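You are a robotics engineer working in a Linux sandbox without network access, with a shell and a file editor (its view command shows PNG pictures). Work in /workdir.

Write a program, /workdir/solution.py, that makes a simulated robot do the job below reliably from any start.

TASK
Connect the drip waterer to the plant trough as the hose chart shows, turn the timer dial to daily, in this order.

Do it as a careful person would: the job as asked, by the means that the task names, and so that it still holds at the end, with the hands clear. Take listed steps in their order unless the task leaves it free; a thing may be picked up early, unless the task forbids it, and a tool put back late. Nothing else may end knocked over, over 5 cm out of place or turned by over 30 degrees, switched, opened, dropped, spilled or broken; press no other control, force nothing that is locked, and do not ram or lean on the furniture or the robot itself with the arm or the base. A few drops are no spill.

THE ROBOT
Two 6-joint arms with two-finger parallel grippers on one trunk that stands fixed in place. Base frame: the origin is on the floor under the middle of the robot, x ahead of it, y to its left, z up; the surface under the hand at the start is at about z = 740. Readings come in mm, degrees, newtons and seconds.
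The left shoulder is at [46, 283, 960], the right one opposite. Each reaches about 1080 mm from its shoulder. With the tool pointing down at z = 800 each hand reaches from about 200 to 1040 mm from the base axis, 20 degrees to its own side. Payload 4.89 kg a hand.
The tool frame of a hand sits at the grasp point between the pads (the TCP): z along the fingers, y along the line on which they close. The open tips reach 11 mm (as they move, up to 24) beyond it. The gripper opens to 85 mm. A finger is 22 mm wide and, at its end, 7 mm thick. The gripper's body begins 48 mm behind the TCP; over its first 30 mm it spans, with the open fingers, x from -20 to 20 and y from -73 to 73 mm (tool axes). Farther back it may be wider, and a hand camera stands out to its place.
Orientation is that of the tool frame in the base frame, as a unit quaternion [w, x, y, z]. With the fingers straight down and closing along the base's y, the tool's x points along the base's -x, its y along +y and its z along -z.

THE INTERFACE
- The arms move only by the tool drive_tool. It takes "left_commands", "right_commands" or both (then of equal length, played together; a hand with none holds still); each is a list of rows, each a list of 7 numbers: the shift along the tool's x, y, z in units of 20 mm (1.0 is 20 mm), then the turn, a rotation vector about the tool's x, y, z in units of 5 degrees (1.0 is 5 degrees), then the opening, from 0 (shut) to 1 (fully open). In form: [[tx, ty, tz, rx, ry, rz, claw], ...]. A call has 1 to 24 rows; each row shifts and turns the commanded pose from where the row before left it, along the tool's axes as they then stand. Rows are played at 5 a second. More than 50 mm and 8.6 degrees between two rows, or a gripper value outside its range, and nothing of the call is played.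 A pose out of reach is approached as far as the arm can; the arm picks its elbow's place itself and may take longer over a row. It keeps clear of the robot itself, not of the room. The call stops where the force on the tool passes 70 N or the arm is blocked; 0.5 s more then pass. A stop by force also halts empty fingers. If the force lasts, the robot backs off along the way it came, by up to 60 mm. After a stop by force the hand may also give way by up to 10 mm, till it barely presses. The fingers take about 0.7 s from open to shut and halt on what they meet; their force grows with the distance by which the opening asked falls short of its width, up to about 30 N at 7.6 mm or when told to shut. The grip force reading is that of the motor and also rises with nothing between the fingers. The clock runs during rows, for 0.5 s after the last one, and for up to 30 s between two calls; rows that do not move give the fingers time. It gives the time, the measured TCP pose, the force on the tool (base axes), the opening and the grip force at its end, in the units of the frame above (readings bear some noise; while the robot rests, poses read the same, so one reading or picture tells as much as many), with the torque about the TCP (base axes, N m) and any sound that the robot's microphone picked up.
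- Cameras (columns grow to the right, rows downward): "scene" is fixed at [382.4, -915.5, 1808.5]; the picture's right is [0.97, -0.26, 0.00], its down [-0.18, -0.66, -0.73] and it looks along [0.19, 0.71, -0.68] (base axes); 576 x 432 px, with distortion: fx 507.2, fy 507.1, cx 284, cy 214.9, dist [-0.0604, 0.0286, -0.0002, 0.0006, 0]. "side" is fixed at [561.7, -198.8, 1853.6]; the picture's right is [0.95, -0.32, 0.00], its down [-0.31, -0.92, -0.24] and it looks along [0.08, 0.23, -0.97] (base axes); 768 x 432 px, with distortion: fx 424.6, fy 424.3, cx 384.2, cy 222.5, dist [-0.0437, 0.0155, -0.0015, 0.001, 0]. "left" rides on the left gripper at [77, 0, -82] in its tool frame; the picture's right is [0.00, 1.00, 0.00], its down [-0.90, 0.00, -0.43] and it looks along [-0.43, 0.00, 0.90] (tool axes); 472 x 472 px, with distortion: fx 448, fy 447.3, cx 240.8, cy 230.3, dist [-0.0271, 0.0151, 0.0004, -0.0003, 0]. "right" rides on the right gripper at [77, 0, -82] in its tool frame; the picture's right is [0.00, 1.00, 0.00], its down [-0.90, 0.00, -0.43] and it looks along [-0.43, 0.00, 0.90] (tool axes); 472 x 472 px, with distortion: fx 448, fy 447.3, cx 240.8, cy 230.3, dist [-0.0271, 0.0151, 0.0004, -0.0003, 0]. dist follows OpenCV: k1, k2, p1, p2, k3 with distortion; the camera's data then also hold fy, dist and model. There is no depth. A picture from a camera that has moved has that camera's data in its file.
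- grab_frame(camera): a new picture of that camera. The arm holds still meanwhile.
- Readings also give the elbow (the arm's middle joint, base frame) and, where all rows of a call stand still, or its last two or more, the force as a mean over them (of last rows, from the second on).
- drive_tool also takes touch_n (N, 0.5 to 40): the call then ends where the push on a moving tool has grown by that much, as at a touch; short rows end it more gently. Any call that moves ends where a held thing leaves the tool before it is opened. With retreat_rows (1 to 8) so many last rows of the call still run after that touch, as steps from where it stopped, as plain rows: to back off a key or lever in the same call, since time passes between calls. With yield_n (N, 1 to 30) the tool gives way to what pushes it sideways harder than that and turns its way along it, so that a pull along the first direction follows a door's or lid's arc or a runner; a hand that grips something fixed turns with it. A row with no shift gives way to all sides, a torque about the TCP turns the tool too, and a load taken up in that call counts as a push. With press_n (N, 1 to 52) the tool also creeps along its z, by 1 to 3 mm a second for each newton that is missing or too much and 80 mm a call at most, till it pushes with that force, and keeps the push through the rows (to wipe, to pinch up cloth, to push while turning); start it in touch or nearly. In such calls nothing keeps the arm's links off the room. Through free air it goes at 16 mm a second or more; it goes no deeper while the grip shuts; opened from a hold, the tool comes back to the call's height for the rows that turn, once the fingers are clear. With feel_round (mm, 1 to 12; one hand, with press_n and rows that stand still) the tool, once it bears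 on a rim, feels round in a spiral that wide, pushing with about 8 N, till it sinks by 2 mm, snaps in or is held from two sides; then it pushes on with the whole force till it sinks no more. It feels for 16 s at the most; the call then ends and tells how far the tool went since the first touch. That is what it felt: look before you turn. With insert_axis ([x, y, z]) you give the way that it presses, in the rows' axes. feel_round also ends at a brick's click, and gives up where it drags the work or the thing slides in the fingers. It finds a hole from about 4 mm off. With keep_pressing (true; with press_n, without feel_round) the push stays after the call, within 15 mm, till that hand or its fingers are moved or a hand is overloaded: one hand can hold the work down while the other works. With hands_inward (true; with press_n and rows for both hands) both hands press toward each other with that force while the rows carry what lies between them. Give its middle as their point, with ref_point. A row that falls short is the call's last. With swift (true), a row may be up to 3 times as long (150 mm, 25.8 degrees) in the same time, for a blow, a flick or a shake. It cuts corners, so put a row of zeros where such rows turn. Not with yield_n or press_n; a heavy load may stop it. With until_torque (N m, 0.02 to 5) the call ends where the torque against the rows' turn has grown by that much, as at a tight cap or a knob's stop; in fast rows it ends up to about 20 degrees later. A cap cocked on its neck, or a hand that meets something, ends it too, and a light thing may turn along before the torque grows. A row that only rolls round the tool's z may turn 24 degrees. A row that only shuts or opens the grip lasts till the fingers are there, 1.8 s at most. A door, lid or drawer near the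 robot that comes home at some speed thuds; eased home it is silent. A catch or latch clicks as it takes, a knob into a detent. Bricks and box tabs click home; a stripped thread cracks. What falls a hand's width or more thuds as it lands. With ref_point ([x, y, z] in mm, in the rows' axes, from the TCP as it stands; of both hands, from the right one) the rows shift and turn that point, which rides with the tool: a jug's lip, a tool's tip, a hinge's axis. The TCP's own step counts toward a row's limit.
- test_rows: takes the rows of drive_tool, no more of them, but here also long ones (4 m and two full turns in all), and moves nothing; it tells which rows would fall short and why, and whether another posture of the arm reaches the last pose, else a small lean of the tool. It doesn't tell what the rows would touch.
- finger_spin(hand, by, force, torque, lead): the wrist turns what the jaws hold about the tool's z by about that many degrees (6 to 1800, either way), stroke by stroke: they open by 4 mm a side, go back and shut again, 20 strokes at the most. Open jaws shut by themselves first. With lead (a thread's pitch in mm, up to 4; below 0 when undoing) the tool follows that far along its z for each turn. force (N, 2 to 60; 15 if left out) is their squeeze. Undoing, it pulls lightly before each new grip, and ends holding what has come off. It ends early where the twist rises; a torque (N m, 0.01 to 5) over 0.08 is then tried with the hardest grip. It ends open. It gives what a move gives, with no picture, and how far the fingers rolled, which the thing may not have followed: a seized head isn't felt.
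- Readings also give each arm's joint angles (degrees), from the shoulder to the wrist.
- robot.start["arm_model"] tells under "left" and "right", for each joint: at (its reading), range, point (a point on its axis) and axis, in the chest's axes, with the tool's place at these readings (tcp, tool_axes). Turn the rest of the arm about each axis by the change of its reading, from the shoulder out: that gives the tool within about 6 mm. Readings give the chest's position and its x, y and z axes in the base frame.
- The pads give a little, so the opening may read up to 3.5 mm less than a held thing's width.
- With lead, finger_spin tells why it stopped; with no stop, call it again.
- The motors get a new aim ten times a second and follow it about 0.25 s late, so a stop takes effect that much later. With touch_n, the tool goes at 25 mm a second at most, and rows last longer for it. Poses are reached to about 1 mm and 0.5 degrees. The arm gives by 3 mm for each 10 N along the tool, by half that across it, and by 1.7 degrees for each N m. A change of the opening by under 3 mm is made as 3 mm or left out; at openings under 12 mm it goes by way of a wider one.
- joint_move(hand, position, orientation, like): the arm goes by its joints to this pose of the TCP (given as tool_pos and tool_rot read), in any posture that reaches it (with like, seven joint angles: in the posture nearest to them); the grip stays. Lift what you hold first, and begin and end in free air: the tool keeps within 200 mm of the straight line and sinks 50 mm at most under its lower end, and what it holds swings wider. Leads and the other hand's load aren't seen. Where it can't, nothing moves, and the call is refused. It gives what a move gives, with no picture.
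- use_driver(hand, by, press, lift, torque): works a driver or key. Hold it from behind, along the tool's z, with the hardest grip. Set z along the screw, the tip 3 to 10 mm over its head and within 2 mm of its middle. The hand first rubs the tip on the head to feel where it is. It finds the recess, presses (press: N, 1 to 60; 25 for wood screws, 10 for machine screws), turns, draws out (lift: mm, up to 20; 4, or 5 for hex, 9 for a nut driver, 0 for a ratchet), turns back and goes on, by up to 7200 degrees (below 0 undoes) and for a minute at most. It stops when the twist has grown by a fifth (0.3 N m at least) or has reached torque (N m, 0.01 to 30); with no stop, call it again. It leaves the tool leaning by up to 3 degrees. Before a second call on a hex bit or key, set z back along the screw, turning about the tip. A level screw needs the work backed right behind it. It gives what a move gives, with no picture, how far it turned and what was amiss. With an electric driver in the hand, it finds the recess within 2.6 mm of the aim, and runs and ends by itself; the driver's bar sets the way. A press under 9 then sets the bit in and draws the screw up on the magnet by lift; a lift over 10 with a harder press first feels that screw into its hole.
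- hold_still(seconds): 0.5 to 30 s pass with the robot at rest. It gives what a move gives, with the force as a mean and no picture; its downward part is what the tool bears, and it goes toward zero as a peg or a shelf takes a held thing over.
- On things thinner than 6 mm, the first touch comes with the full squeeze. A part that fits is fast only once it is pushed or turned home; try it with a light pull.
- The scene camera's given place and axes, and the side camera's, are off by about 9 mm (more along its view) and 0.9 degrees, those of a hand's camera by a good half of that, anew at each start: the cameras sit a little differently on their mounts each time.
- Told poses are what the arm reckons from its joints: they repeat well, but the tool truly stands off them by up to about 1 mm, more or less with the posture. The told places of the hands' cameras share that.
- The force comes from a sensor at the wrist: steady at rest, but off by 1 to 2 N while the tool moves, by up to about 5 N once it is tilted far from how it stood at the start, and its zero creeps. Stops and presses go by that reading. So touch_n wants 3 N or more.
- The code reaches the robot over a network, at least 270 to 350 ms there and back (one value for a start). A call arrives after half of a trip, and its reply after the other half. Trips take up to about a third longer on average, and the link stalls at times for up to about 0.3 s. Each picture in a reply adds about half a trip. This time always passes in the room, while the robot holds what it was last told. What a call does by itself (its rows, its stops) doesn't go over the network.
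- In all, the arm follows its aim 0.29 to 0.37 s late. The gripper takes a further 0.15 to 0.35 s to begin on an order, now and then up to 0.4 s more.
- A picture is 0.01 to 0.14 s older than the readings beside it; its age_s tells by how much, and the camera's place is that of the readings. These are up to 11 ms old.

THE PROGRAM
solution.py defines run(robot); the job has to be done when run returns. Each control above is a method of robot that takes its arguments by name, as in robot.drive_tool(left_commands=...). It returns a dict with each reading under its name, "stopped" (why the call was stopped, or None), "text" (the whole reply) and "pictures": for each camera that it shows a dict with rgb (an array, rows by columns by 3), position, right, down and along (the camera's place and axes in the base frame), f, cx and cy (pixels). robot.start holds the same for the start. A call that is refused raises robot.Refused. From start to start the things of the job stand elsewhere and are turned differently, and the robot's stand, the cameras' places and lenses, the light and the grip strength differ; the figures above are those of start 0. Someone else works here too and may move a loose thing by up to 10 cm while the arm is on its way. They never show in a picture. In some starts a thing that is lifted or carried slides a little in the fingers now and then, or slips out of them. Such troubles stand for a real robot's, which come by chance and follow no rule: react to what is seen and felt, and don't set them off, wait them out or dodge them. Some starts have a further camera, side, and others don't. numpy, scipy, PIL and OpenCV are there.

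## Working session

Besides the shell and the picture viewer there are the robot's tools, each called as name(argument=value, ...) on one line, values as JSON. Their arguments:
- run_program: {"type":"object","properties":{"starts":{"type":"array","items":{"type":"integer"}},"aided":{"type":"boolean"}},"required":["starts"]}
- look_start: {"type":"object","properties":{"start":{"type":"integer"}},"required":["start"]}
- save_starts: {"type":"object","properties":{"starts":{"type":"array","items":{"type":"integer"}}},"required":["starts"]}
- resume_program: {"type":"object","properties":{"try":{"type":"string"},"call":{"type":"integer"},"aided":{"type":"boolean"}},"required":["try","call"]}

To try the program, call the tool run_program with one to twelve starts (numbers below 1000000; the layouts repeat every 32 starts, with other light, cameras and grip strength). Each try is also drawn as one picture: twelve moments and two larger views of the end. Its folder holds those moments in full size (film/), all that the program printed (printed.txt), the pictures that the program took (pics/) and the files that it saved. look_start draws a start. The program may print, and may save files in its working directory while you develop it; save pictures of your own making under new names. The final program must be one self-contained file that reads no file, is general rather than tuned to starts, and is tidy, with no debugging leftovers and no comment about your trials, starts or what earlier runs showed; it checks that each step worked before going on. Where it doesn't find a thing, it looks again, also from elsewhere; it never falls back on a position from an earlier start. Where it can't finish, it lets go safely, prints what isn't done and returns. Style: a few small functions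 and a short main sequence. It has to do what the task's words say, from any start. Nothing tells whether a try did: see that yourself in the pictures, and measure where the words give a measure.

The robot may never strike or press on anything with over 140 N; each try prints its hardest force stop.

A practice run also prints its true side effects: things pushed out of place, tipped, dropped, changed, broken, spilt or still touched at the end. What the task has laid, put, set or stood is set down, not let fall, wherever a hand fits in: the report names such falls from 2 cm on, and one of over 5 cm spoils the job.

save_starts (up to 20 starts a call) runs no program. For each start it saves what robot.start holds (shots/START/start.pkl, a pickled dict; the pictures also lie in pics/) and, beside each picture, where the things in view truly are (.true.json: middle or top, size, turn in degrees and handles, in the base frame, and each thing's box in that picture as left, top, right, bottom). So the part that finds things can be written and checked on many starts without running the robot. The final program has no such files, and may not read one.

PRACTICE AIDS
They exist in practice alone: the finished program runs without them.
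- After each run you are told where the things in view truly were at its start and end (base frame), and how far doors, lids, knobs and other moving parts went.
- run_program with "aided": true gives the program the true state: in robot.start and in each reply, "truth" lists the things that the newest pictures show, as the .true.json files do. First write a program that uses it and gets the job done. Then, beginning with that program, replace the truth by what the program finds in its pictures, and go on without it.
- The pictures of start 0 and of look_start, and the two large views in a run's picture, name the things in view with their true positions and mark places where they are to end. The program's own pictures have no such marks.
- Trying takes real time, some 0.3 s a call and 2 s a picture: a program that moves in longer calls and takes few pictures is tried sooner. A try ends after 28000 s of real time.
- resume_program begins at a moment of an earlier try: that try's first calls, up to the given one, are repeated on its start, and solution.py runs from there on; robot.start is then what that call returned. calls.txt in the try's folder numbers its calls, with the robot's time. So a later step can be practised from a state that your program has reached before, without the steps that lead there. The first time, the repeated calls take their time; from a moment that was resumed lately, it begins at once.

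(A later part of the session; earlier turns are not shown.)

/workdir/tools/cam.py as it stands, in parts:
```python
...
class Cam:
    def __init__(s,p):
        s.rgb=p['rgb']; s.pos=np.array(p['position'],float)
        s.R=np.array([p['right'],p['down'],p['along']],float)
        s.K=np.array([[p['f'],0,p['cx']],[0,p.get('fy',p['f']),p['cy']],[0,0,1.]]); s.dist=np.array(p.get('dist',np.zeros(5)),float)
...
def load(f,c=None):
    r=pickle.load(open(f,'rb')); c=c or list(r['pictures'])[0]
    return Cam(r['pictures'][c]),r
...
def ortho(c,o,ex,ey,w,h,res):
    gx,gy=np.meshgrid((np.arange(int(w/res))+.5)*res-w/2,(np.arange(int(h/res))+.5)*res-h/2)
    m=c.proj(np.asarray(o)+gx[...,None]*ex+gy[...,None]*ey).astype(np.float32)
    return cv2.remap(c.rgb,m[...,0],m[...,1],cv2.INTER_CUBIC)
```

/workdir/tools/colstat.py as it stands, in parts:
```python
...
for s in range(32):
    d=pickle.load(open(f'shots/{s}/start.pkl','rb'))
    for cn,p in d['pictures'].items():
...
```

resume_program(try="runs/004_start16", call=22)

```text
start 16: the program ran to its end; ended at 131 s after 64 calls; force stops 0; side effects: drip blue hose a is still touched; picture: runs/005_start16/film.png
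truly, at the start (base frame, mm): yellow hose middle [472.0, 35.0, 744.0]; yellow connector middle [437.0, 321.0, 747.0], turned 1.0 degrees; yellow connector middle [507.0, -251.0, 747.0], turned 0.0 degrees; red hose middle [389.0, 26.0, 744.0]; red connector middle [392.0, 315.0, 747.0], turned -5.0 degrees; red connector middle [385.0, -262.0, 747.0], turned -8.0 degrees; blue hose middle [568.0, -33.0, 744.0]; blue connector middle [548.0, 254.0, 747.0], turned -2.0 degrees; blue connector middle [590.0, -321.0, 747.0], turned -5.0 degrees; timer dial middle [715.0, 163.0, 879.0], turned to 0.0 degrees (shut 0.0, open 180.0); drip waterer middle [735.0, 145.0, 805.0], turned -71.0 degrees
truly, at the end (base frame, mm): yellow hose middle [472.0, 35.0, 744.0]; yellow connector middle [437.0, 321.0, 747.0], turned 0.0 degrees; yellow connector middle [507.0, -252.0, 747.0], turned -1.0 degrees; red hose middle [389.0, 26.0, 744.0]; red connector middle [392.0, 315.0, 747.0], turned -5.0 degrees; red connector middle [385.0, -262.0, 747.0], turned -8.0 degrees; blue hose middle [547.0, -104.0, 749.0]; blue connector middle [645.0, 114.0, 779.0], turned -138.0 degrees; blue connector middle [607.0, -374.0, 747.0], turned 19.0 degrees; timer dial middle [715.0, 163.0, 879.0], turned to 0.0 degrees (shut 0.0, open 180.0); drip waterer middle [735.0, 145.0, 805.0], turned -71.0 degrees; plant trough middle [729.0, -147.0, 815.0], turned -95.0 degrees; hose chart middle [938.0, -55.0, 873.0], turned -92.0 degrees
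truly, parts that move: timer dial turns from 0 (shut) to 180 (open) degrees: 0 at the start, 0 to 0 on the way, 0 at the end
.6 [-4.3 -0.   1.8] [-0.1  0.8 -0.5] 14.8 []
feel 66.5 [12.6  0.2 -0.6] [-2.2  1.3  0.2] 14.8 ['the left tool went since the first touch: [10.4, 3.3, 1.1]', 'heard: snap', 'stopped in row 3 (left hand): it sank and bears again, or is held from two sides; the commanded pose is now the measured one']
rest 68.0 [12.4  0.2 -0.6] [-0.6  1.  -0.6] 14.8 []
pull 69.8 [12.4  0.3 -0.6] [-0.6  1.  -0.5] 14.8 []
pull 71.0 [12.5  0.2 -0.6] [ 4.   0.5 -1.1] 14.8 []
pull 72.2 [12.5  0.2 -0.5] [ 8.   0.2 -1.6] 14.8 []
pull 73.5 [11.6  0.  -0.4] [ 8.6 -1.6 -1.9] 14.8 []
pull 74.7 [10.3 -0.1 -0.2] [ 9.1  0.  -1.4] 14.8 []
pull 75.9 [10.1  0.  -0.3] [ 8.4 -0.1 -1.3] 14.8 []
pull 77.1 [ 6.2  0.3 -0.4] [ 2.5  1.5 -1.6] 14.8 []
pull 78.3 [ 5.2  0.  -0.3] [ 3.1  1.7 -1. ] 14.8 []
pull 79.5 [ 4.3  0.1 -0.3] [ 3.2  1.5 -2.3] 14.8 []
--- -3 -2 84.7 [-3.6 -3.  -1.5] [-0.1  0.8 -0.5] 14.8 []
feel 91.6 [12.8  0.4 -1. ] [-2.4  0.8 -0.8] 14.8 ['the left tool went since the first touch: [12.7, 7.2, 2.8]', 'heard: snap', 'stopped in row 3 (left hand): it sank and bears again, or is held from two sides; the commanded pose is now the measured one']
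rest 93.0 [12.8  0.4 -1.1] [-1.   0.4 -0.9] 14.8 []
pull 94.8 [12.8  0.4 -1.1] [-0.6  0.6 -1.1] 14.8 []
pull 96.0 [12.8  0.4 -1. ] [ 3.2  0.1 -1.7] 14.8 []
pull 97.2 [12.8  0.5 -1. ] [ 7.3 -0.2 -2.2] 14.8 []
pull 98.4 [12.2  0.2 -1.2] [ 8.2 -2.1 -1.9] 14.8 []
pull 99.7 [11.   0.2 -0.9] [ 8.3  0.  -1.9] 14.8 []
pull 100.9 [ 9.9  0.3 -0.8] [ 8.3 -1.7 -1.7] 14.8 []
pull 102.2 [ 6.3  0.4 -1.1] [ 2.7 -0.3 -1.2] 14.8 []
pull 103.4 [ 5.4  0.  -0.7] [ 3.2  0.7 -0.5] 14.8 []
pull 104.6 [ 4.4  0.1 -1. ] [ 3.2  0.6 -1.7] 14.8 []
--- 1.5 0 109.6 [-3.9  1.   0.5] [ 0.4  0.7 -0.8] 14.8 []
feel 114.8 [12.9  0.  -1.7] [-2.   0.9 -0.6] 14.8 ['the left tool went since the first touch: [10.6, 3.7, 1.5]', 'heard: snap', 'stopped in row 3 (left hand): it sank and bears again, or is held from two sides; the commanded pose is now the measured one']
rest 116.3 [12.9  0.1 -1.7] [-1.   0.7 -0.6] 14.8 []
pull 118.1 [12.9  0.1 -1.7] [-0.9  0.5 -0.6] 14.8 []
pull 119.3 [12.9 -0.  -1.6] [ 3.4  0.3 -1.1] 14.8 []
pull 120.5 [12.8  0.  -1.6] [ 7.   0.1 -2. ] 14.8 []
pull 121.7 [12.4  0.2 -1.3] [ 7.6 -1.5 -2.2] 14.8 []
pull 123.0 [10.9  0.2 -1.4] [ 7.9  0.3 -1.8] 14.8 []
pull 124.2 [10.5  0.3 -1.4] [ 7.8 -1.6 -1.9] 14.8 []
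pull 125.4 [ 9.2  0.2 -1.2] [ 8.2 -0.3 -3.5] 14.8 []
pull 126.8 [ 5.9  0.3 -1.3] [ 3.2  0.2 -2.1] 14.8 []
pull 128.0 [ 5.   0.3 -1.4] [ 3.5 -0.4 -1.9] 14.8 []
```

```bash
cd /workdir; ls runs; cat $(ls -d runs/* | tail -1)/printed.txt | cut -c1-600
```

```text
003_start19
004_start16
005_start16
--- 0 0 38.7 [-3.7  0.1  0.8] [-0.2  0.4 -0.6] 14.8 []
feel 43.4 [11.   0.  -0.4] [-1.7  0.  -1.4] 14.8 ['the left tool went since the first touch: [8.2, 2.7, 1.1]', 'stopped in row 3 (left hand): it sank and bears again, or is held from two sides; the commanded pose is now the measured one']
{'stopped': 'stopped in row 3 (left hand): it sank and bears again, or is held from two sides; the commanded pose is now the measured one', 'clock': 43.4, 'the left tool went since the first touch': [8.2, 2.7, 1.1], 'stopped in row 3 (left hand)': 'it sank and bears again, or is held from two sides; the commanded pose is now the measured one', 'pictures': {}}
rest 44.8 [11.   0.1 -0.4] [-0.5  0.6 -1.3] 14.8 []
pull 46.6 [11.   0.1 -0.4] [-0.4  0.7 -1.1] 14.8 []
pull 47.8 [11.   0.1 -0.4] [ 3.5  0.4 -1.6] 14.8 []
pull 49.1 [11.1  0.1 -0.2] [ 7.2  0.5 -2.4] 14.8 []
pull 50.2 [11.  -0.  -0.3] [ 9.3 -1.1 -2.7] 14.8 []
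pull 51.5 [10.9  0.  -0.3] [11.6  0.  -4.9] 14.8 []
pull 52.8 [ 9.9 -0.  -0.2] [13.   0.1 -4.7] 14.8 []
pull 54.0 [ 9.1  0.2 -0.5] [13.1  0.3 -5.1] 14.8 []
pull 55.2 [ 4.1  0.1 -0.1] [ 3.1  1.8 -0.9] 14.8 []
pull 56.5 [ 1.8  0.2 -0. ] [-0.4  0.3 -0.5] 14.8 []
--- 0 2 61.6 [-4.3 -0.   1.8] [-0.1  0.8 -0.5] 14.8 []
feel 66.5 [12.6  0.2 -0.6] [-2.2  1.3  0.2] 14.8 ['the left tool went since the first touch: [10.4, 3.3, 1.1]', 'heard: snap', 'stopped in row 3 (left hand): it sank and bears again, or is held from two sides; the commanded pose is now the measured one']
rest 68.0 [12.4  0.2 -0.6] [-0.6  1.  -0.6] 14.8 []
pull 69.8 [12.4  0.3 -0.6] [-0.6  1.  -0.5] 14.8 []
pull 71.0 [12.5  0.2 -0.6] [ 4.   0.5 -1.1] 14.8 []
pull 72.2 [12.5  0.2 -0.5] [ 8.   0.2 -1.6] 14.8 []
pull 73.5 [11.6  0.  -0.4] [ 8.6 -1.6 -1.9] 14.8 []
pull 74.7 [10.3 -0.1 -0.2] [ 9.1  0.  -1.4] 14.8 []
pull 75.9 [10.1  0.  -0.3] [ 8.4 -0.1 -1.3] 14.8 []
pull 77.1 [ 6.2  0.3 -0.4] [ 2.5  1.5 -1.6] 14.8 []
pull 78.3 [ 5.2  0.  -0.3] [ 3.1  1.7 -1. ] 14.8 []
pull 79.5 [ 4.3  0.1 -0.3] [ 3.2  1.5 -2.3] 14.8 []
--- -3 -2 84.7 [-3.6 -3.  -1.5] [-0.1  0.8 -0.5] 14.8 []
feel 91.6 [12.8  0.4 -1. ] [-2.4  0.8 -0.8] 14.8 ['the left tool went since the first touch: [12.7, 7.2, 2.8]', 'heard: snap', 'stopped in row 3 (left hand): it sank and bears again, or is held from two sides; the commanded pose is now the measured one']
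rest 93.0 [12.8  0.4 -1.1] [-1.   0.4 -0.9] 14.8 []
pull 94.8 [12.8  0.4 -1.1] [-0.6  0.6 -1.1] 14.8 []
pull 96.0 [12.8  0.4 -1. ] [ 3.2  0.1 -1.7] 14.8 []
pull 97.2 [12.8  0.5 -1. ] [ 7.3 -0.2 -2.2] 14.8 []
pull 98.4 [12.2  0.2 -1.2] [ 8.2 -2.1 -1.9] 14.8 []
pull 99.7 [11.   0.2 -0.9] [ 8.3  0.  -1.9] 14.8 []
pull 100.9 [ 9.9  0.3 -0.8] [ 8.3 -1.7 -1.7] 14.8 []
pull 102.2 [ 6.3  0.4 -1.1] [ 2.7 -0.3 -1.2] 14.8 []
pull 103.4 [ 5.4  0.  -0.7] [ 3.2  0.7 -0.5] 14.8 []
pull 104.6 [ 4.4  0.1 -1. ] [ 3.2  0.6 -1.7] 14.8 []
--- 1.5 0 109.6 [-3.9  1.   0.5] [ 0.4  0.7 -0.8] 14.8 []
feel 114.8 [12.9  0.  -1.7] [-2.   0.9 -0.6] 14.8 ['the left tool went since the first touch: [10.6, 3.7, 1.5]', 'heard: snap', 'stopped in row 3 (left hand): it sank and bears again, or is held from two sides; the commanded pose is now the measured one']
rest 116.3 [12.9  0.1 -1.7] [-1.   0.7 -0.6] 14.8 []
pull 118.1 [12.9  0.1 -1.7] [-0.9  0.5 -0.6] 14.8 []
pull 119.3 [12.9 -0.  -1.6] [ 3.4  0.3 -1.1] 14.8 []
pull 120.5 [12.8  0.  -1.6] [ 7.   0.1 -2. ] 14.8 []
pull 121.7 [12.4  0.2 -1.3] [ 7.6 -1.5 -2.2] 14.8 []
pull 123.0 [10.9  0.2 -1.4] [ 7.9  0.3 -1.8] 14.8 []
pull 124.2 [10.5  0.3 -1.4] [ 7.8 -1.6 -1.9] 14.8 []
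pull 125.4 [ 9.2  0.2 -1.2] [ 8.2 -0.3 -3.5] 14.8 []
pull 126.8 [ 5.9  0.3 -1.3] [ 3.2  0.2 -2.1] 14.8 []
pull 128.0 [ 5.   0.3 -1.4] [ 3.5 -0.4 -1.9] 14.8 []
```

```bash
cd /workdir; python3 - <<'E'
import sys; sys.path.insert(0,'tools')
from cam import *
r=[]
for n in ['004_start16/p6','004_start16/q15']+['005_start16/'+x for x in 'f0 e0 f1 e1 f3 e3'.split()]:
    c=load('runs/'+n+'.pkl')[0]
    im=cv2.resize(np.clip(c.rgb[250:410,215:295]*1.6,0,255).astype(np.uint8),None,fx=3,fy=3,interpolation=cv2.INTER_CUBIC)
    for y in(75,150,324): cv2.line(im,(0,y),(30,y),(255,0,0),1);cv2.line(im,(210,y),(240,y),(255,0,0),1)
    cv2.putText(im,n[-3:],(2,14),0,.5,(255,255,0)); r.append(im)
cv2.imwrite('view/a.png',np.hstack(r)[...,::-1])
E
```

```text
(no output)
```

View /workdir/view/a.png

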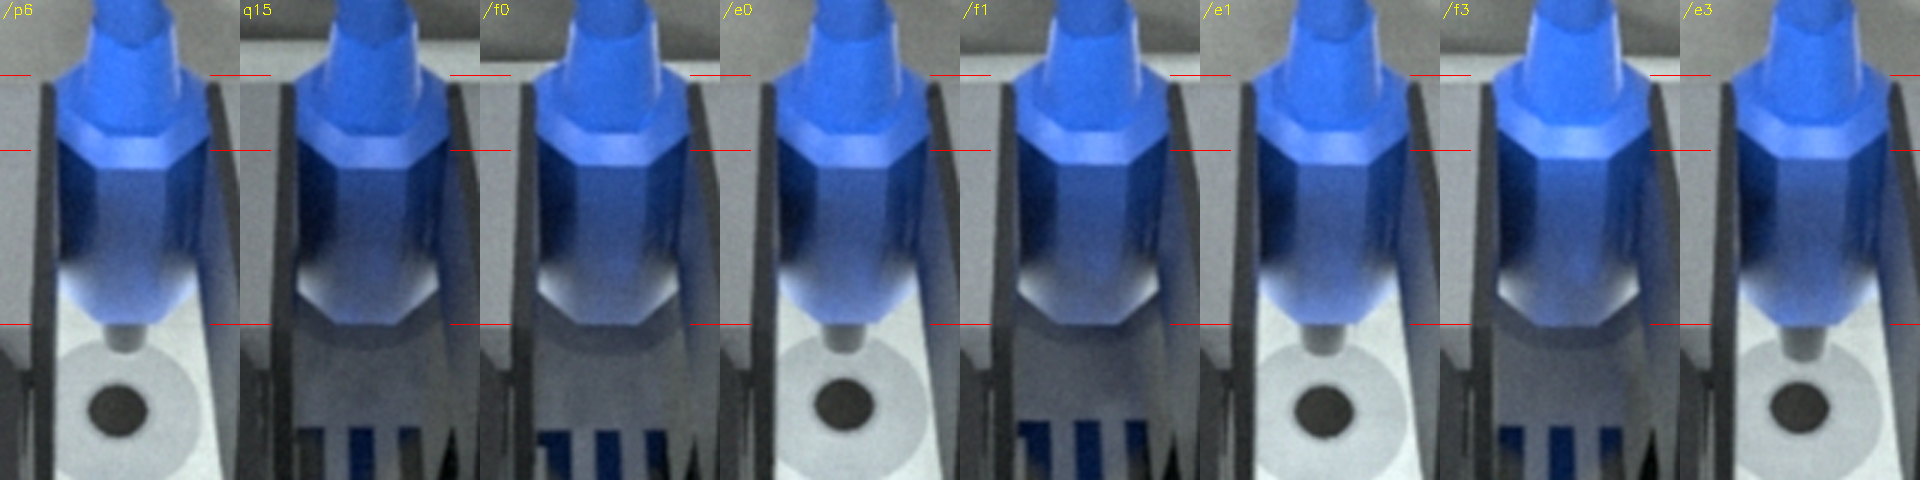

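```bash
cd /workdir; python3 - <<'E'
import sys; sys.path.insert(0,'tools')
from cam import *
for s in range(32):
    d=pickle.load(open(f'shots/{s}/start.pkl','rb')); print(s,d['pictures']['scene']['position'],d['pictures']['side']['position'],end=' | ' if s%2==0 else '\n')
ims=[]
for z in (0,740):
  r=[]
  for s in (0,4,7):
    d=pickle.load(open(f'shots/{s}/start.pkl','rb')); c=Cam(d['pictures']['side'])
    im=ortho(c,[500,0,z],np.array([0,-1.,0]),np.array([-1.,0,0]),2400,1800,4).copy()
    for y in range(-1200,1201,200): cv2.line(im,(int((1200-y)/4),0),(int((1200-y)/4),450),(0,160,255),1); cv2.putText(im,str(y),(int((1200-y)/4)+2,445),0,.35,(255,0,0))
    for x in range(-400,1401,200): cv2.line(im,(0,int((1400-x)/4)),(600,int((1400-x)/4)),(0,160,255),1); cv2.putText(im,str(x),(2,int((1400-x)/4)-2),0,.35,(255,0,0))
    r.append(im)
  ims.append(np.hstack(r))
cv2.imwrite('view/a.png',np.vstack(ims)[...,::-1])
E
```

```text
0 [ 382.4 -915.5 1808.5] [ 561.7 -198.8 1853.6] | 1 [  39.2  238.6 1632.7] [ 363.6  -68.3 2171.1]
2 [ 212.9 -940.3 1740.5] [ 356.4 -238.1 2275.4] | 3 [  95.3  206.  1599.2] [  -77.5 -1053.5  1140. ]
4 [ 196.6 -901.3 1674.1] [ 253.3 -225.3 1850.2] | 5 [ 992.1 -645.3 1939.7] [ 441.4  -54.6 1834.3]
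6 [ 715.7 -598.7 1712.4] [ 395.4   24.  1823.7] | 7 [ 988.7 -553.9 1549.5] [ 621.9 -136.2 1873.1]
8 [ 201.2 -322.6 1867.1] [ 510.1 -732.8 2202.5] | 9 [ 1076.  -1496.7  1790.8] [ 611.4 -256.4 1901.3]
10 [ 233.4 -823.1 1877.2] [ 354.  -163.9 1869.4] | 11 [ 855.3 -534.9 1680. ] [ 389.4 -122.  1848. ]
12 [ -18.8  120.2 1635.2] [ 184.3 -636.3 1864.1] | 13 [ -138.8 -1123.8  1941.6] [ 474.6 -362.6 1917.5]
14 [ 780.  -799.1 1522.8] [ 553.3 -295.4 1865.2] | 15 [ 934.  -681.6 1578.5] [ 650.  -235.4 1863.4]
16 [ 256.6 -810.5 1204.7] [ 358.1   75.4 1860.6] | 17 [ 846.8 -615.7 1657.4] [ 317.2 -147.3 2198.5]
18 [ 779.2 -452.7 1712.4] [ 629.   105.8 1876.5] | 19 [ 560.3 -679.5 1582.6] [  128.3 -1206.8  2064.8]
20 [ 708.  -802.6 1838.2] [ 293.1  164.6 1799.1] | 21 [ 854.3 -900.4 1875.1] [ 618.2 -305.2 1859.2]
22 [  884.9 -1042.5  1705.5] [ 755.3 -140.  1893.5] | 23 [ 978.2 -891.6 1750.6] [ 632.  -202.1 1841.8]
24 [ 1026.6 -1165.6  2122.8] [ 358.3 -279.2 2169.3] | 25 [  177.3 -1041.8  1554.2] [ 384.  -655.6 2216.4]
26 [  122.4 -1490.   1646.6] [ 467.8 -384.4 1912.1] | 27 [  18.9   -7.6 1590. ] [ 218.9 -251.7 2130.7]
28 [ 819.8 -832.5 1974.7] [ 574.7 -294.  1853.5] | 29 [ 227.6 -355.  1880.5] [-262.4  371.  2334. ]
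30 [ 945.  -585.2 1649.8] [ 543.2 -149.7 1896.4] | 31 [ 851.7 -680.5 1428.9] [ 568.3 -256.5 1837.7]
```

View /workdir/view/a.png

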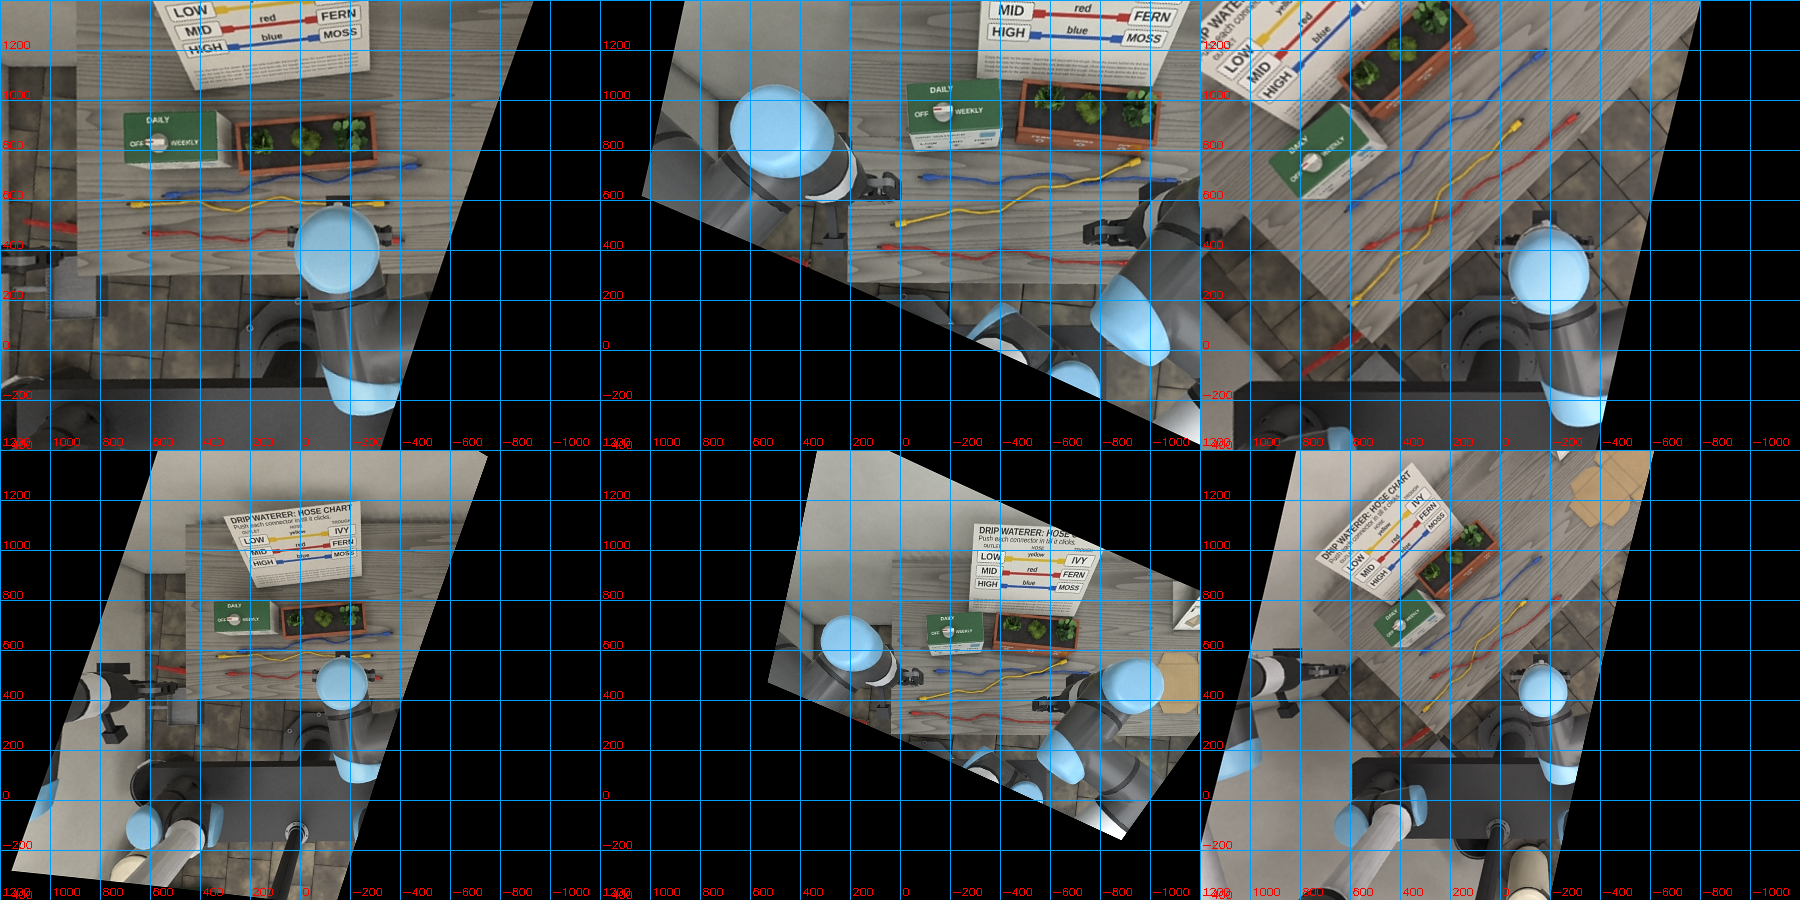

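```bash
cd /workdir; cat > main.py <<'E'
"""Connects the drip waterer to the plant trough as the hose chart shows, then sets the timer to daily.

Lengths are in mm and angles in degrees. A hand's pose is [x, y, z, heading, tilt]: the point between
its finger tips, the level direction it faces (its camera trails behind) and how far the fingers lean
that way. Things on the bench have the axes ahead, left and up.
"""
import itertools
from dataclasses import dataclass, field

import cv2
import numpy as np
from scipy.optimize import least_squares
from scipy.spatial import cKDTree
from scipy.spatial.transform import Rotation

CHART = {"yellow": ("LOW", "IVY"), "red": ("MID", "FERN"), "blue": ("HIGH", "MOSS")}
PORTS = {"LOW": 60.0, "MID": 0.0, "HIGH": -60.0, "FERN": 95.0, "MOSS": 0.0, "IVY": -95.0}  # left of the middle
PAINTS = {"red": (-1, 9, 0.40), "yellow": (47, 8, 0.42), "blue": (222, 12, 0.38),
          "green": (139, 15, 0.22), "clay": (17, 7, 0.30)}  # hue, its tolerance, least saturation

BENCH = 740.0
PORT_HEIGHT = 38.0
DIAL = np.array([42.0, 24.0, 149.0])  # top of the dial's bar, from the foot of the waterer's face
RADIUS = 7.5  # of a connector's body
NOSE_TIP, BODY_FRONT = 24.5, 12.5  # ahead of a connector's middle
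HOSE_RADIUS = 3.2
TIP = 24.0  # finger tips beyond the TCP
WIDE, NARROW = 85.0, 25.0  # openings for looking and for reaching down
CARRY = BENCH + 51.0  # tips pass over plugged connectors
SAFE = BENCH + 185.0  # tips pass over the waterer and the plants
UP = np.array([0.0, 0.0, 1.0])


class Trouble(Exception):
    """A step did not work out."""


# ---------------------------------------------------------------- geometry

def axes_of(heading):
    return Rotation.from_euler("z", heading, degrees=True).as_matrix()


def tool_axes(poses):
    poses = np.asarray(poses, float)
    return Rotation.from_euler("ZY", np.stack([poses[..., 3], 180 - poses[..., 4]], -1), degrees=True).as_matrix()


def bearing(vector):
    return np.degrees(np.arctan2(vector[1], vector[0]))


def wrap(angle, about=0.0, period=360.0):
    return (angle - about + period / 2) % period - period / 2 + about


def shifted(pose, ahead=0.0, left=0.0, up=0.0):
    return np.r_[pose[:3] + axes_of(pose[3]) @ [ahead, left, up], pose[3:]]


def at_height(pose, z):
    return np.r_[pose[:2], z, pose[3:]]


def steps_along(path, stride, swing):
    """The poses after the first of a path, cut into steps of at most this length and turn."""
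    steps = []
    for a, b in zip(path, path[1:]):
        count = int(np.ceil(max(np.linalg.norm((b - a)[:3]) / stride, np.linalg.norm((b - a)[3:]) / swing, 1)))
        steps += list(np.linspace(a, b, count + 1)[1:])
    return np.array(steps)


def corners(box):
    return np.array(list(itertools.product(*box)), float)


def box_distance(points, box):
    box = np.asarray(box, float)
    beyond = np.maximum(box[:, 0] - points, points - box[:, 1])
    return np.linalg.norm(np.maximum(beyond, 0), axis=-1) + np.minimum(beyond.max(-1), 0)


def prism(*sections):
    """Corners of an eight-sided bar along the first axis, from (place, half width) pairs."""
    angles = np.radians(np.arange(22.5, 360, 45))
    ring = np.c_[np.zeros(8), np.cos(angles), np.sin(angles)] / np.cos(angles[0])
    return np.vstack([ring * half + [place, 0, 0] for place, half in sections])


def gripper_shell():
    """Points on the narrowly opened gripper and its camera, from the finger tips, in tool axes."""
    pad = NARROW / 2
    profiles = [[(11, pad + 7, 0), (11, pad + 14, -7), (11, pad + 14, -36), (15, pad + 31, -44), (12, 69, -92),
                 (12, 69, -104), (27, 30, -126), (27, 30, -230)],
                [(11, pad, 0), (18, 20, -62), (20, 20, -104), (38, 0, -126), (38, 0, -230)]]
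    shell = [np.linspace(a, b, 6) * [x, y, 1] for line in profiles for a, b in zip(line, line[1:])
             for x in (1, -1) for y in (1, -1)]
    return np.vstack(shell + [corners([(-56, -44), (-16, 16), (-150, -108)]),
                              corners([(66, 88, 100), (-17, 17), (-140, -110)])])


CONNECTOR = (prism((-14.5, 6.0), (-13.0, RADIUS), (BODY_FRONT, RADIUS)), prism((-24.5, 3.6), (-14.0, 4.4)))
SHELL = gripper_shell()


@dataclass
class Device:
    """The waterer or the trough. Its origin is the foot of the middle of the face with the ports."""
    name: str
    paint: str
    painted: list  # boxes whose outline shows the paint
    solids: list  # boxes to keep clear of
    ports: dict  # hose colour: port name
    place: np.ndarray = None  # x, y, heading
    outward: float = 1.0  # 1 if it stands left of the other device, else -1
    clicked: set = field(default_factory=set)

    def world(self, points, place=None):
        x, y, heading = self.place if place is None else place
        return np.asarray(points, float) @ axes_of(heading).T + [x, y, BENCH]

    def local(self, points):
        return (points - self.world([0, 0, 0])) @ axes_of(self.place[2])

    def port(self, colour, out=0.0, place=None):
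        return self.world([-out, PORTS[self.ports[colour]], PORT_HEIGHT], place)

    def distance(self, points):
        plugs = [[(-60, 0), PORTS[self.ports[colour]] + np.array([-8, 8]), (0, 46)] for colour in self.clicked]
        local = self.local(points)
        return np.min([box_distance(local, box) for box in self.solids + plugs], axis=0)


def make_devices():
    waterer = Device("waterer", "green", [[(0, 110), (-100, 100), (128, 130)]],
                     [[(0, 110), (-100, 100), (-50, 130)], [(21, 63), (3, 45), (0, 150)]],
                     {colour: names[0] for colour, names in CHART.items()})
    trough = Device("trough", "clay", [[(0, 110), (-150, 150), (0, 85)], [(-3, 113), (-153, 153), (85, 95)]],
                    [[(-3, 113), (-153, 153), (-50, 96)], [(12, 113), (-150, 150), (0, 151)]],
                    {colour: names[1] for colour, names in CHART.items()})
    return waterer, trough


def clearance(poses, devices):
    """The least distance of the gripper from the devices over these poses."""
    poses = np.atleast_2d(poses)
    points = (tool_axes(poses) @ SHELL.T).transpose(0, 2, 1) + poses[:, None, :3]
    return min(device.distance(points).min() for device in devices)


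def finger_room(pose, obstacles):
    """The distance of the nearest obstacle point from the patch of bench that the fingers need."""
    local = ((obstacles - pose[:3]) @ axes_of(pose[3]))[:, :2]
    return box_distance(local, [(-12, 12), (-NARROW / 2 - 9, NARROW / 2 + 9)]).min(initial=100.0)


# ---------------------------------------------------------------- seeing

class View:
    """A picture with its camera, corrected by the camera's error on its mount."""

    def __init__(self, picture, mount=np.zeros(6), opening=None):
        self.picture, self.opening = picture, opening
        told = np.array([picture["right"], picture["down"], picture["along"]], float)
        self.place = np.asarray(picture["position"], float) + mount[:3] @ told
        self.axes = Rotation.from_rotvec(mount[3:], degrees=True).as_matrix() @ told
        self.focal = np.array([picture["f"], picture.get("fy", picture["f"])], float)
        self.centre = np.array([picture["cx"], picture["cy"]], float)
        self.distortion = np.asarray(picture.get("dist", np.zeros(5)), float)
        self.hsv = None

    def project(self, points):
        seen = (np.asarray(points, float) - self.place) @ self.axes.T
        x, y = np.moveaxis(np.clip(seen[..., :2] / np.maximum(seen[..., 2:], 1.0), -4, 4), -1, 0)
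        k1, k2, p1, p2, k3 = self.distortion
        r2 = np.minimum(x * x + y * y, 1.5)
        scale = 1 + r2 * (k1 + r2 * (k2 + r2 * k3))
        return np.stack([x * scale + 2 * p1 * x * y + p2 * (r2 + 2 * x * x),
                         y * scale + 2 * p2 * x * y + p1 * (r2 + 2 * y * y)], -1) * self.focal + self.centre

    def cast(self, pixels, z):
        """Where the pixels' rays meet the level plane at this height."""
        flat = (np.asarray(pixels, float).reshape(-1, 1, 2) - self.centre) / self.focal
        if not len(flat):
            return np.zeros((0, 3))
        flat = cv2.undistortPoints(flat, np.eye(3), self.distortion).reshape(-1, 2)
        rays = np.c_[flat, np.ones(len(flat))] @ self.axes
        return self.place + rays * ((z - self.place[2]) / np.minimum(rays[:, 2:], -1e-3))

    def mask(self, paint, saturation=None):
        """Pixels of this paint, after balancing the light on the picture's grey parts."""
        if self.hsv is None:
            rgb = cv2.GaussianBlur(self.picture["rgb"].astype(np.float32), (0, 0), 0.6) + 1
            top = rgb.max(2)
            grey = rgb[(np.ptp(rgb, axis=2) < 0.27 * top) & (top > 60) & (top < 250)]
            cast = 3 * np.median(grey / grey.sum(1, keepdims=True), axis=0) if len(grey) else np.ones(3)
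            self.hsv = cv2.cvtColor((rgb / cast / 255).astype(np.float32), cv2.COLOR_RGB2HSV)
        hue, tolerance, least = PAINTS[paint]
        return ((np.abs(wrap(self.hsv[..., 0] - hue)) < tolerance) & (self.hsv[..., 1] > (saturation or least))
                & (self.hsv[..., 2] > 0.1)).astype(np.uint8)

    def shows(self, pixels, margin=3):
        """Which pixels lie within the picture and off the hand's own fingers."""
        column, row = np.moveaxis(np.asarray(pixels, float), -1, 0)
        rows, columns = self.picture["rgb"].shape[:2]
        inside = (np.minimum(column, row) >= margin) & (column < columns - margin) & (row < rows - margin)
        if self.opening is None:
            return inside
        gap = 3.3 * self.opening / 2 - 25 + np.maximum(row - 400, 0) * 0.5 * (self.opening > 60)
        return inside & ((row < (285 if self.opening > 60 else 255)) | (np.abs(column - self.centre[0]) < gap))

    def covered(self, points):
        """The mask of the convex outline of these points."""
        mask = np.zeros(self.picture["rgb"].shape[:2], np.uint8)
        return cv2.fillConvexPoly(mask, cv2.convexHull(np.round(self.project(points)).astype(np.int32)), 1)

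    def sample(self, points):
        """The brightness at a grid of points."""
        pixels = self.project(points).astype(np.float32)
        return cv2.remap(self.picture["rgb"].astype(np.float32).mean(2), pixels, None, cv2.INTER_LINEAR)


def beyond_outline(pixels, vertices):
    """The pixels' signed distance from the convex outline of the vertices."""
    hull = vertices[cv2.convexHull(vertices.astype(np.float32), returnPoints=False).ravel()]
    edges = np.roll(hull, -1, axis=0) - hull
    normals = edges[:, ::-1] * [1, -1] / np.maximum(np.linalg.norm(edges, axis=1, keepdims=True), 1e-9)
    return (pixels @ normals.T - (hull * normals).sum(1)).max(1)


def fit_outline(view, edge, solids, start, spread):
    """Fits the outline of solids(values) to a mask's edge pixels, gently held to the start by the spread.

    Returns the values and which of the pixels agree with them."""
    def misfit(values):
        return np.min([beyond_outline(edge, view.project(solid)) for solid in solids(values)], axis=0) + 0.5

    def residuals(change, scale):
        error = misfit(start + change * spread)
        return np.r_[np.sign(error) * scale * np.sqrt(np.log1p((error / scale) ** 2)) / 2, change]

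    change = np.zeros(len(start))
    for scale in (8.0, 1.2):
        change = least_squares(residuals, change, args=(scale,), max_nfev=40, xtol=1e-4, ftol=1e-4).x
    return start + change * spread, np.abs(misfit(start + change * spread)) < 2.5


def blobs(mask, least):
    """The edge pixels of the mask's blobs of at least this area, the largest first."""
    contours = cv2.findContours(mask, cv2.RETR_EXTERNAL, cv2.CHAIN_APPROX_NONE)[0]
    contours = sorted((c for c in contours if cv2.contourArea(c) >= least), key=cv2.contourArea, reverse=True)
    return [contour[:, 0].astype(float) for contour in contours]


def paint_blobs(view, device):
    return blobs(cv2.morphologyEx(view.mask(device.paint), cv2.MORPH_OPEN, np.ones((2, 2), np.uint8)), 60)


def footprint(view, edge, device):
    """The middle and the area of a blob, taken to lie at the height of the device's paint."""
    z = BENCH + np.mean([box[2] for box in device.painted])
    moments = cv2.moments(cv2.convexHull(view.cast(edge, z)[:, :2].astype(np.float32)))
    area = max(moments["m00"], 1e-6)
    return np.array([moments["m10"], moments["m01"]]) / area, area


def likely_spots(views, device):
    """Places within reach where the pictures show the device's paint, the best match in size first."""
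    size = np.prod(np.ptp(device.painted[-1], axis=1)[:2]) * (1 + np.ptp(np.array(device.painted)[:, 2]) / 200)
    spots = [footprint(view, edge, device) for view in views for edge in paint_blobs(view, device)]
    spots = [(abs(np.log(area / size)), spot) for spot, area in spots if spot[0] > 300 and np.hypot(*spot) < 1200]
    return [spot for misfit, spot in sorted(spots, key=lambda item: item[0]) if misfit < 2]


def locate_device(view, device):
    """Updates the device's place from its outline; false where the picture does not bear it out."""
    edges = paint_blobs(view, device)
    if not edges:
        return False
    edge = edges[0][(beyond_outline(edges[0], edges[0]) > -1.5) & view.shows(edges[0])]
    if len(edge) < 150:
        return False
    shape = np.vstack([corners(box) for box in device.painted])
    middle = footprint(view, edges[0], device)[0]
    headings = device.place[2] + np.array([0, -35, 35])
    for start in [device.place] + [np.r_[middle - 55 * axes_of(h)[:2, 0], h] for h in headings]:
        place, agree = fit_outline(view, edge, lambda p: [device.world(shape, p)], start, np.array([30.0, 30.0, 15.0]))
        if agree.mean() > 0.75:
            print('   locate', device.name, place.round(1), 'moved', (place - device.place).round(1), round(agree.mean(), 2), len(edge))  #D
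            device.place = place
            return True
    print('   locate FAILED', device.name, round(agree.mean(), 2))  #D
    return False


def find_hole(view, device, colour, reach):
    """The pixel of a port's open hole within reach of its expected place, or None."""
    grain, half = 0.4, 18
    span = np.arange(-half - int(reach / grain), half + int(reach / grain) + 1) * grain
    face = np.stack(np.meshgrid(span, span), -1) @ axes_of(device.place[2])[:, 1:].T + device.port(colour)
    patch = view.sample(face)
    radius = np.hypot(*np.mgrid[-half:half + 1, -half:half + 1]) * grain
    match = cv2.matchTemplate(patch, np.clip((radius - 3.0) / 1.5, 0, 1).astype(np.float32), cv2.TM_CCOEFF_NORMED)
    row, column = np.unravel_index(np.argmax(match), match.shape)
    found = patch[row:row + 2 * half + 1, column:column + 2 * half + 1]
    dark, light = found[radius < 2].mean(), np.median(found[(radius > 5.5) & (radius < 7)])
    print('   hole', device.ports[colour], round(float(match.max()), 2), round(float(dark / light), 2), span[[column + half, row + half]].round(1))  #D
    if match.max() < 0.75 or dark > 0.65 * light:
        return None
    weight = np.clip(0.75 * light + 0.25 * dark - found, 0, 0.5 * (light - dark)) * (radius < 5.5)
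    points = face[row:row + 2 * half + 1, column:column + 2 * half + 1]
    return view.project((points * weight[..., None]).sum((0, 1)) / weight.sum())


def bench_mask(view, colour, devices):
    """Pixels of a hose's colour that lie on the bench before or beside the devices, not on the chart."""
    mask = view.mask(colour)
    for device in devices:
        mask &= 1 - view.covered(device.world(np.vstack([corners(box) for box in device.solids]).clip([-9, -999, 0])))
    rows, columns = np.nonzero(mask)
    points = view.cast(np.c_[columns, rows], BENCH)
    behind = ((points - devices[0].world([0, 0, 0])) @ axes_of(bench_heading(devices)))[:, 0] > 130
    mask[rows[behind], columns[behind]] = 0
    return mask


def hose_points(view, mask):
    rows, columns = np.nonzero(cv2.morphologyEx(mask, cv2.MORPH_OPEN, np.ones((2, 2), np.uint8)))
    return view.cast(np.c_[columns, rows], BENCH + HOSE_RADIUS)


def connector_solids(middle, heading, pitch=0.0):
    axes = Rotation.from_euler("ZY", [heading, -pitch], degrees=True).as_matrix()
    return [solid @ axes.T + middle for solid in CONNECTOR]


def connector_edge(view, mask, middle, heading, slack):
    """The mask's edge pixels round a connector's body."""
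    edge = np.vstack([np.zeros((0, 2))] + blobs(mask, 20))
    body = view.project(connector_solids(middle, heading)[0])
    return edge[beyond_outline(edge, body) < slack * view.focal[0] / np.linalg.norm(middle - view.place)]


def find_connectors(view, mask):
    """Connectors that lie on the bench, as (x, y, heading of the nose): thick ends of the hose."""
    z = BENCH + RADIUS
    rows, columns = np.nonzero(mask)
    points = view.cast(np.c_[columns, rows], z)
    thickness = np.zeros(mask.shape, np.float32)
    thickness[rows, columns] = (points - view.place) @ view.axes[2] / view.focal[0]
    thickness *= cv2.distanceTransform(mask, cv2.DIST_L2, cv2.DIST_MASK_PRECISE) - 0.5
    count, _, _, cores = cv2.connectedComponentsWithStats((thickness > 5.2).astype(np.uint8))
    found = []
    for middle in view.cast(cores[1:count], z):
        distance = np.linalg.norm(points - middle, axis=1)
        tail = points[(distance > 21) & (distance < 32)]
        if len(tail) < 10:
            continue
        start = np.r_[middle[:2], bearing(middle - tail.mean(0))]
        edge = connector_edge(view, mask, middle, start[2], 6.0)
        if len(edge) < 20:
            continue
        place, agree = fit_outline(view, edge, lambda p: connector_solids([*p[:2], z], p[2]), start,
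                                   np.array([5.0, 5.0, 20.0]))
        body = connector_solids([*place[:2], z], place[2])[0]
        filled = mask[view.covered(body) > 0].mean() if view.shows(view.project(body), 0).all() else 0
        print('   connector', place.round(1), round(agree.mean(), 2), round(float(filled), 2))  #D
        if agree.mean() > 0.65 and filled > 0.75 and all(np.hypot(*(place - p)[:2]) > 10 for p in found):
            found.append(place)
    return found


def held_connector(view, pose, colour, expected, spread):
    """How a connector sits in the fingers: its middle ahead, left and up of the tips, and its pitch."""
    def solids(seat):
        return connector_solids(shifted(pose, *seat[:3])[:3], pose[3], seat[3])

    mask = view.mask(colour, 0.27)
    edge = connector_edge(view, mask, shifted(pose, *expected[:3])[:3], pose[3], 7.0)
    if len(edge) < 80:
        raise Trouble(f"the {colour} connector is not in the fingers")
    seat, agree = fit_outline(view, edge, solids, expected, np.array(spread))
    print('   held', colour, 'expected', expected.round(1), 'seat', seat.round(1), round(agree.mean(), 2))  #D
    if agree.mean() < 0.4:
        raise Trouble(f"the {colour} connector sits askew in the fingers")
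    return seat


def in_port(view, device, colour):
    """The share of a plugged connector's outline that shows its colour, or None where it is out of sight."""
    body = connector_solids(device.port(colour, BODY_FRONT), device.place[2])[0]
    if not view.shows(view.project(body)).all():
        return None
    return view.mask(colour, 0.3)[view.covered(body) > 0].mean()


def dial_setting(view, waterer):
    """The dial's middle, and how far its red mark is turned clockwise from OFF."""
    top = waterer.world(DIAL)
    near = view.covered(top + prism((0, 27))[:, [1, 2, 0]])
    marks = blobs(view.mask("red") & near, 30)
    if not marks:
        raise Trouble("the dial's mark is not in sight")
    middle, sides, angle = cv2.minAreaRect(view.cast(marks[0], top[2])[:, :2].astype(np.float32))
    pointing = wrap(angle + 90 * (sides[1] > sides[0]), bearing(middle - top[:2]), 180.0)
    print('   dial', (np.r_[middle, top[2]] - top) @ axes_of(pointing), sides, wrap(waterer.place[2] + 90 - pointing))  #D
    return top, wrap(waterer.place[2] + 90 - pointing)


# ---------------------------------------------------------------- moving

class Hand:
    """One arm with its gripper and camera."""

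    def __init__(self, robot, side):
        self.robot, self.side, self.reading = robot, side, robot.start
        self.base = (np.array(robot.start["arm_model"][side]["point"][0]) + robot.start["chest position"])[:2]
        self.mount = np.zeros(6)
        self.opening, self.heading = WIDE, 0.0

    def __getitem__(self, name):
        return np.array(self.reading[f"{self.side}_{name}"], float)

    def axes(self):
        return Rotation.from_quat(np.roll(self["tool_rot"], -1)).as_matrix()

    def pose(self):
        _, y, z = self.axes().T
        heading = wrap(bearing(y) - 90, self.heading)
        return np.r_[self["tool_pos"] + TIP * z, heading, np.degrees(np.arcsin(z @ axes_of(heading)[:, 0]))]

    def rows(self, steps):
        place, axes, rows = self["tool_pos"], self.axes(), []
        for step, turned in zip(steps, tool_axes(steps)):
            tcp = step[:3] - TIP * turned[:, 2]
            turn = Rotation.from_matrix(axes.T @ turned).as_rotvec(degrees=True)
            rows.append([*((tcp - place) @ axes / 20).tolist(), *(turn / 5).tolist(), self.opening / WIDE])
            place, axes = tcp, turned
        return rows

    def still(self, count):
        return [[0.0] * 6 + [self.opening / WIDE]] * count

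    def drive(self, rows, **options):
        """Plays the rows; returns why they were stopped, or None."""
        for first in range(0, len(rows), 24):
            self.reading = self.robot.drive_tool(**{f"{self.side}_commands": rows[first:first + 24]}, **options)
            extra = [l for l in self.reading['text'].split('\n') if not l.startswith(('left_', 'right_', 'left j', 'right j', 'clock', 'chest', 'stops so'))]  #D
            if extra: print('      ', self.reading['clock'], self.side, self.pose().round(1), self['wrist_force'], extra)  #D
            if self.reading["stopped"]:
                break
        self.heading = wrap(self.pose()[3], self.heading)
        return self.reading["stopped"]

    def move(self, *path, stride=40.0, swing=7.0, **options):
        """Goes through the poses in straight lines."""
        steps = steps_along([self.pose(), *path], stride, swing)
        for part in np.array_split(steps, int(np.ceil(len(steps) / 24))):
            rows, self.heading = self.rows(part), part[len(part) // 2, 3]
            stopped = self.drive(rows, **options)
            if stopped:
                raise Trouble(stopped)
        miss = np.abs(self.pose() - path[-1])
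        if miss[:3].max() > 6 or miss[3:].max() > 4:
            raise Trouble(f"the {self.side} hand fell short")

    def way_to(self, pose):
        """The way to a pose over the top of all that stands on the bench."""
        now = self.pose()
        return [at_height(now, max(now[2], SAFE)), at_height(pose, max(pose[2], SAFE)), pose]

    def reaches(self, *path):
        steps = steps_along([self.pose(), *path], 900.0, 60.0)
        reply = self.robot.test_rows(**{f"{self.side}_commands": self.rows(steps)})
        if f"{self.side} hand would fall short" in reply: print('   test', self.side, np.round(path[-1]), reply['text'][:160])  #D
        return f"{self.side} hand would fall short" not in reply

    def grip(self, opening):
        self.opening = opening
        self.drive(self.still(2))
        return self["grip_width"]

    def touch_down(self, pose):
        """Sinks gently till the fingers touch something at about this pose, and eases off; returns the height."""
        self.move(shifted(pose, up=9))
        self.drive(self.rows(steps_along([self.pose(), shifted(pose, up=4)], 2.5, 7.0)
                             .tolist() + np.linspace(shifted(pose, up=3), shifted(pose, up=-4), 8).tolist()), touch_n=4)
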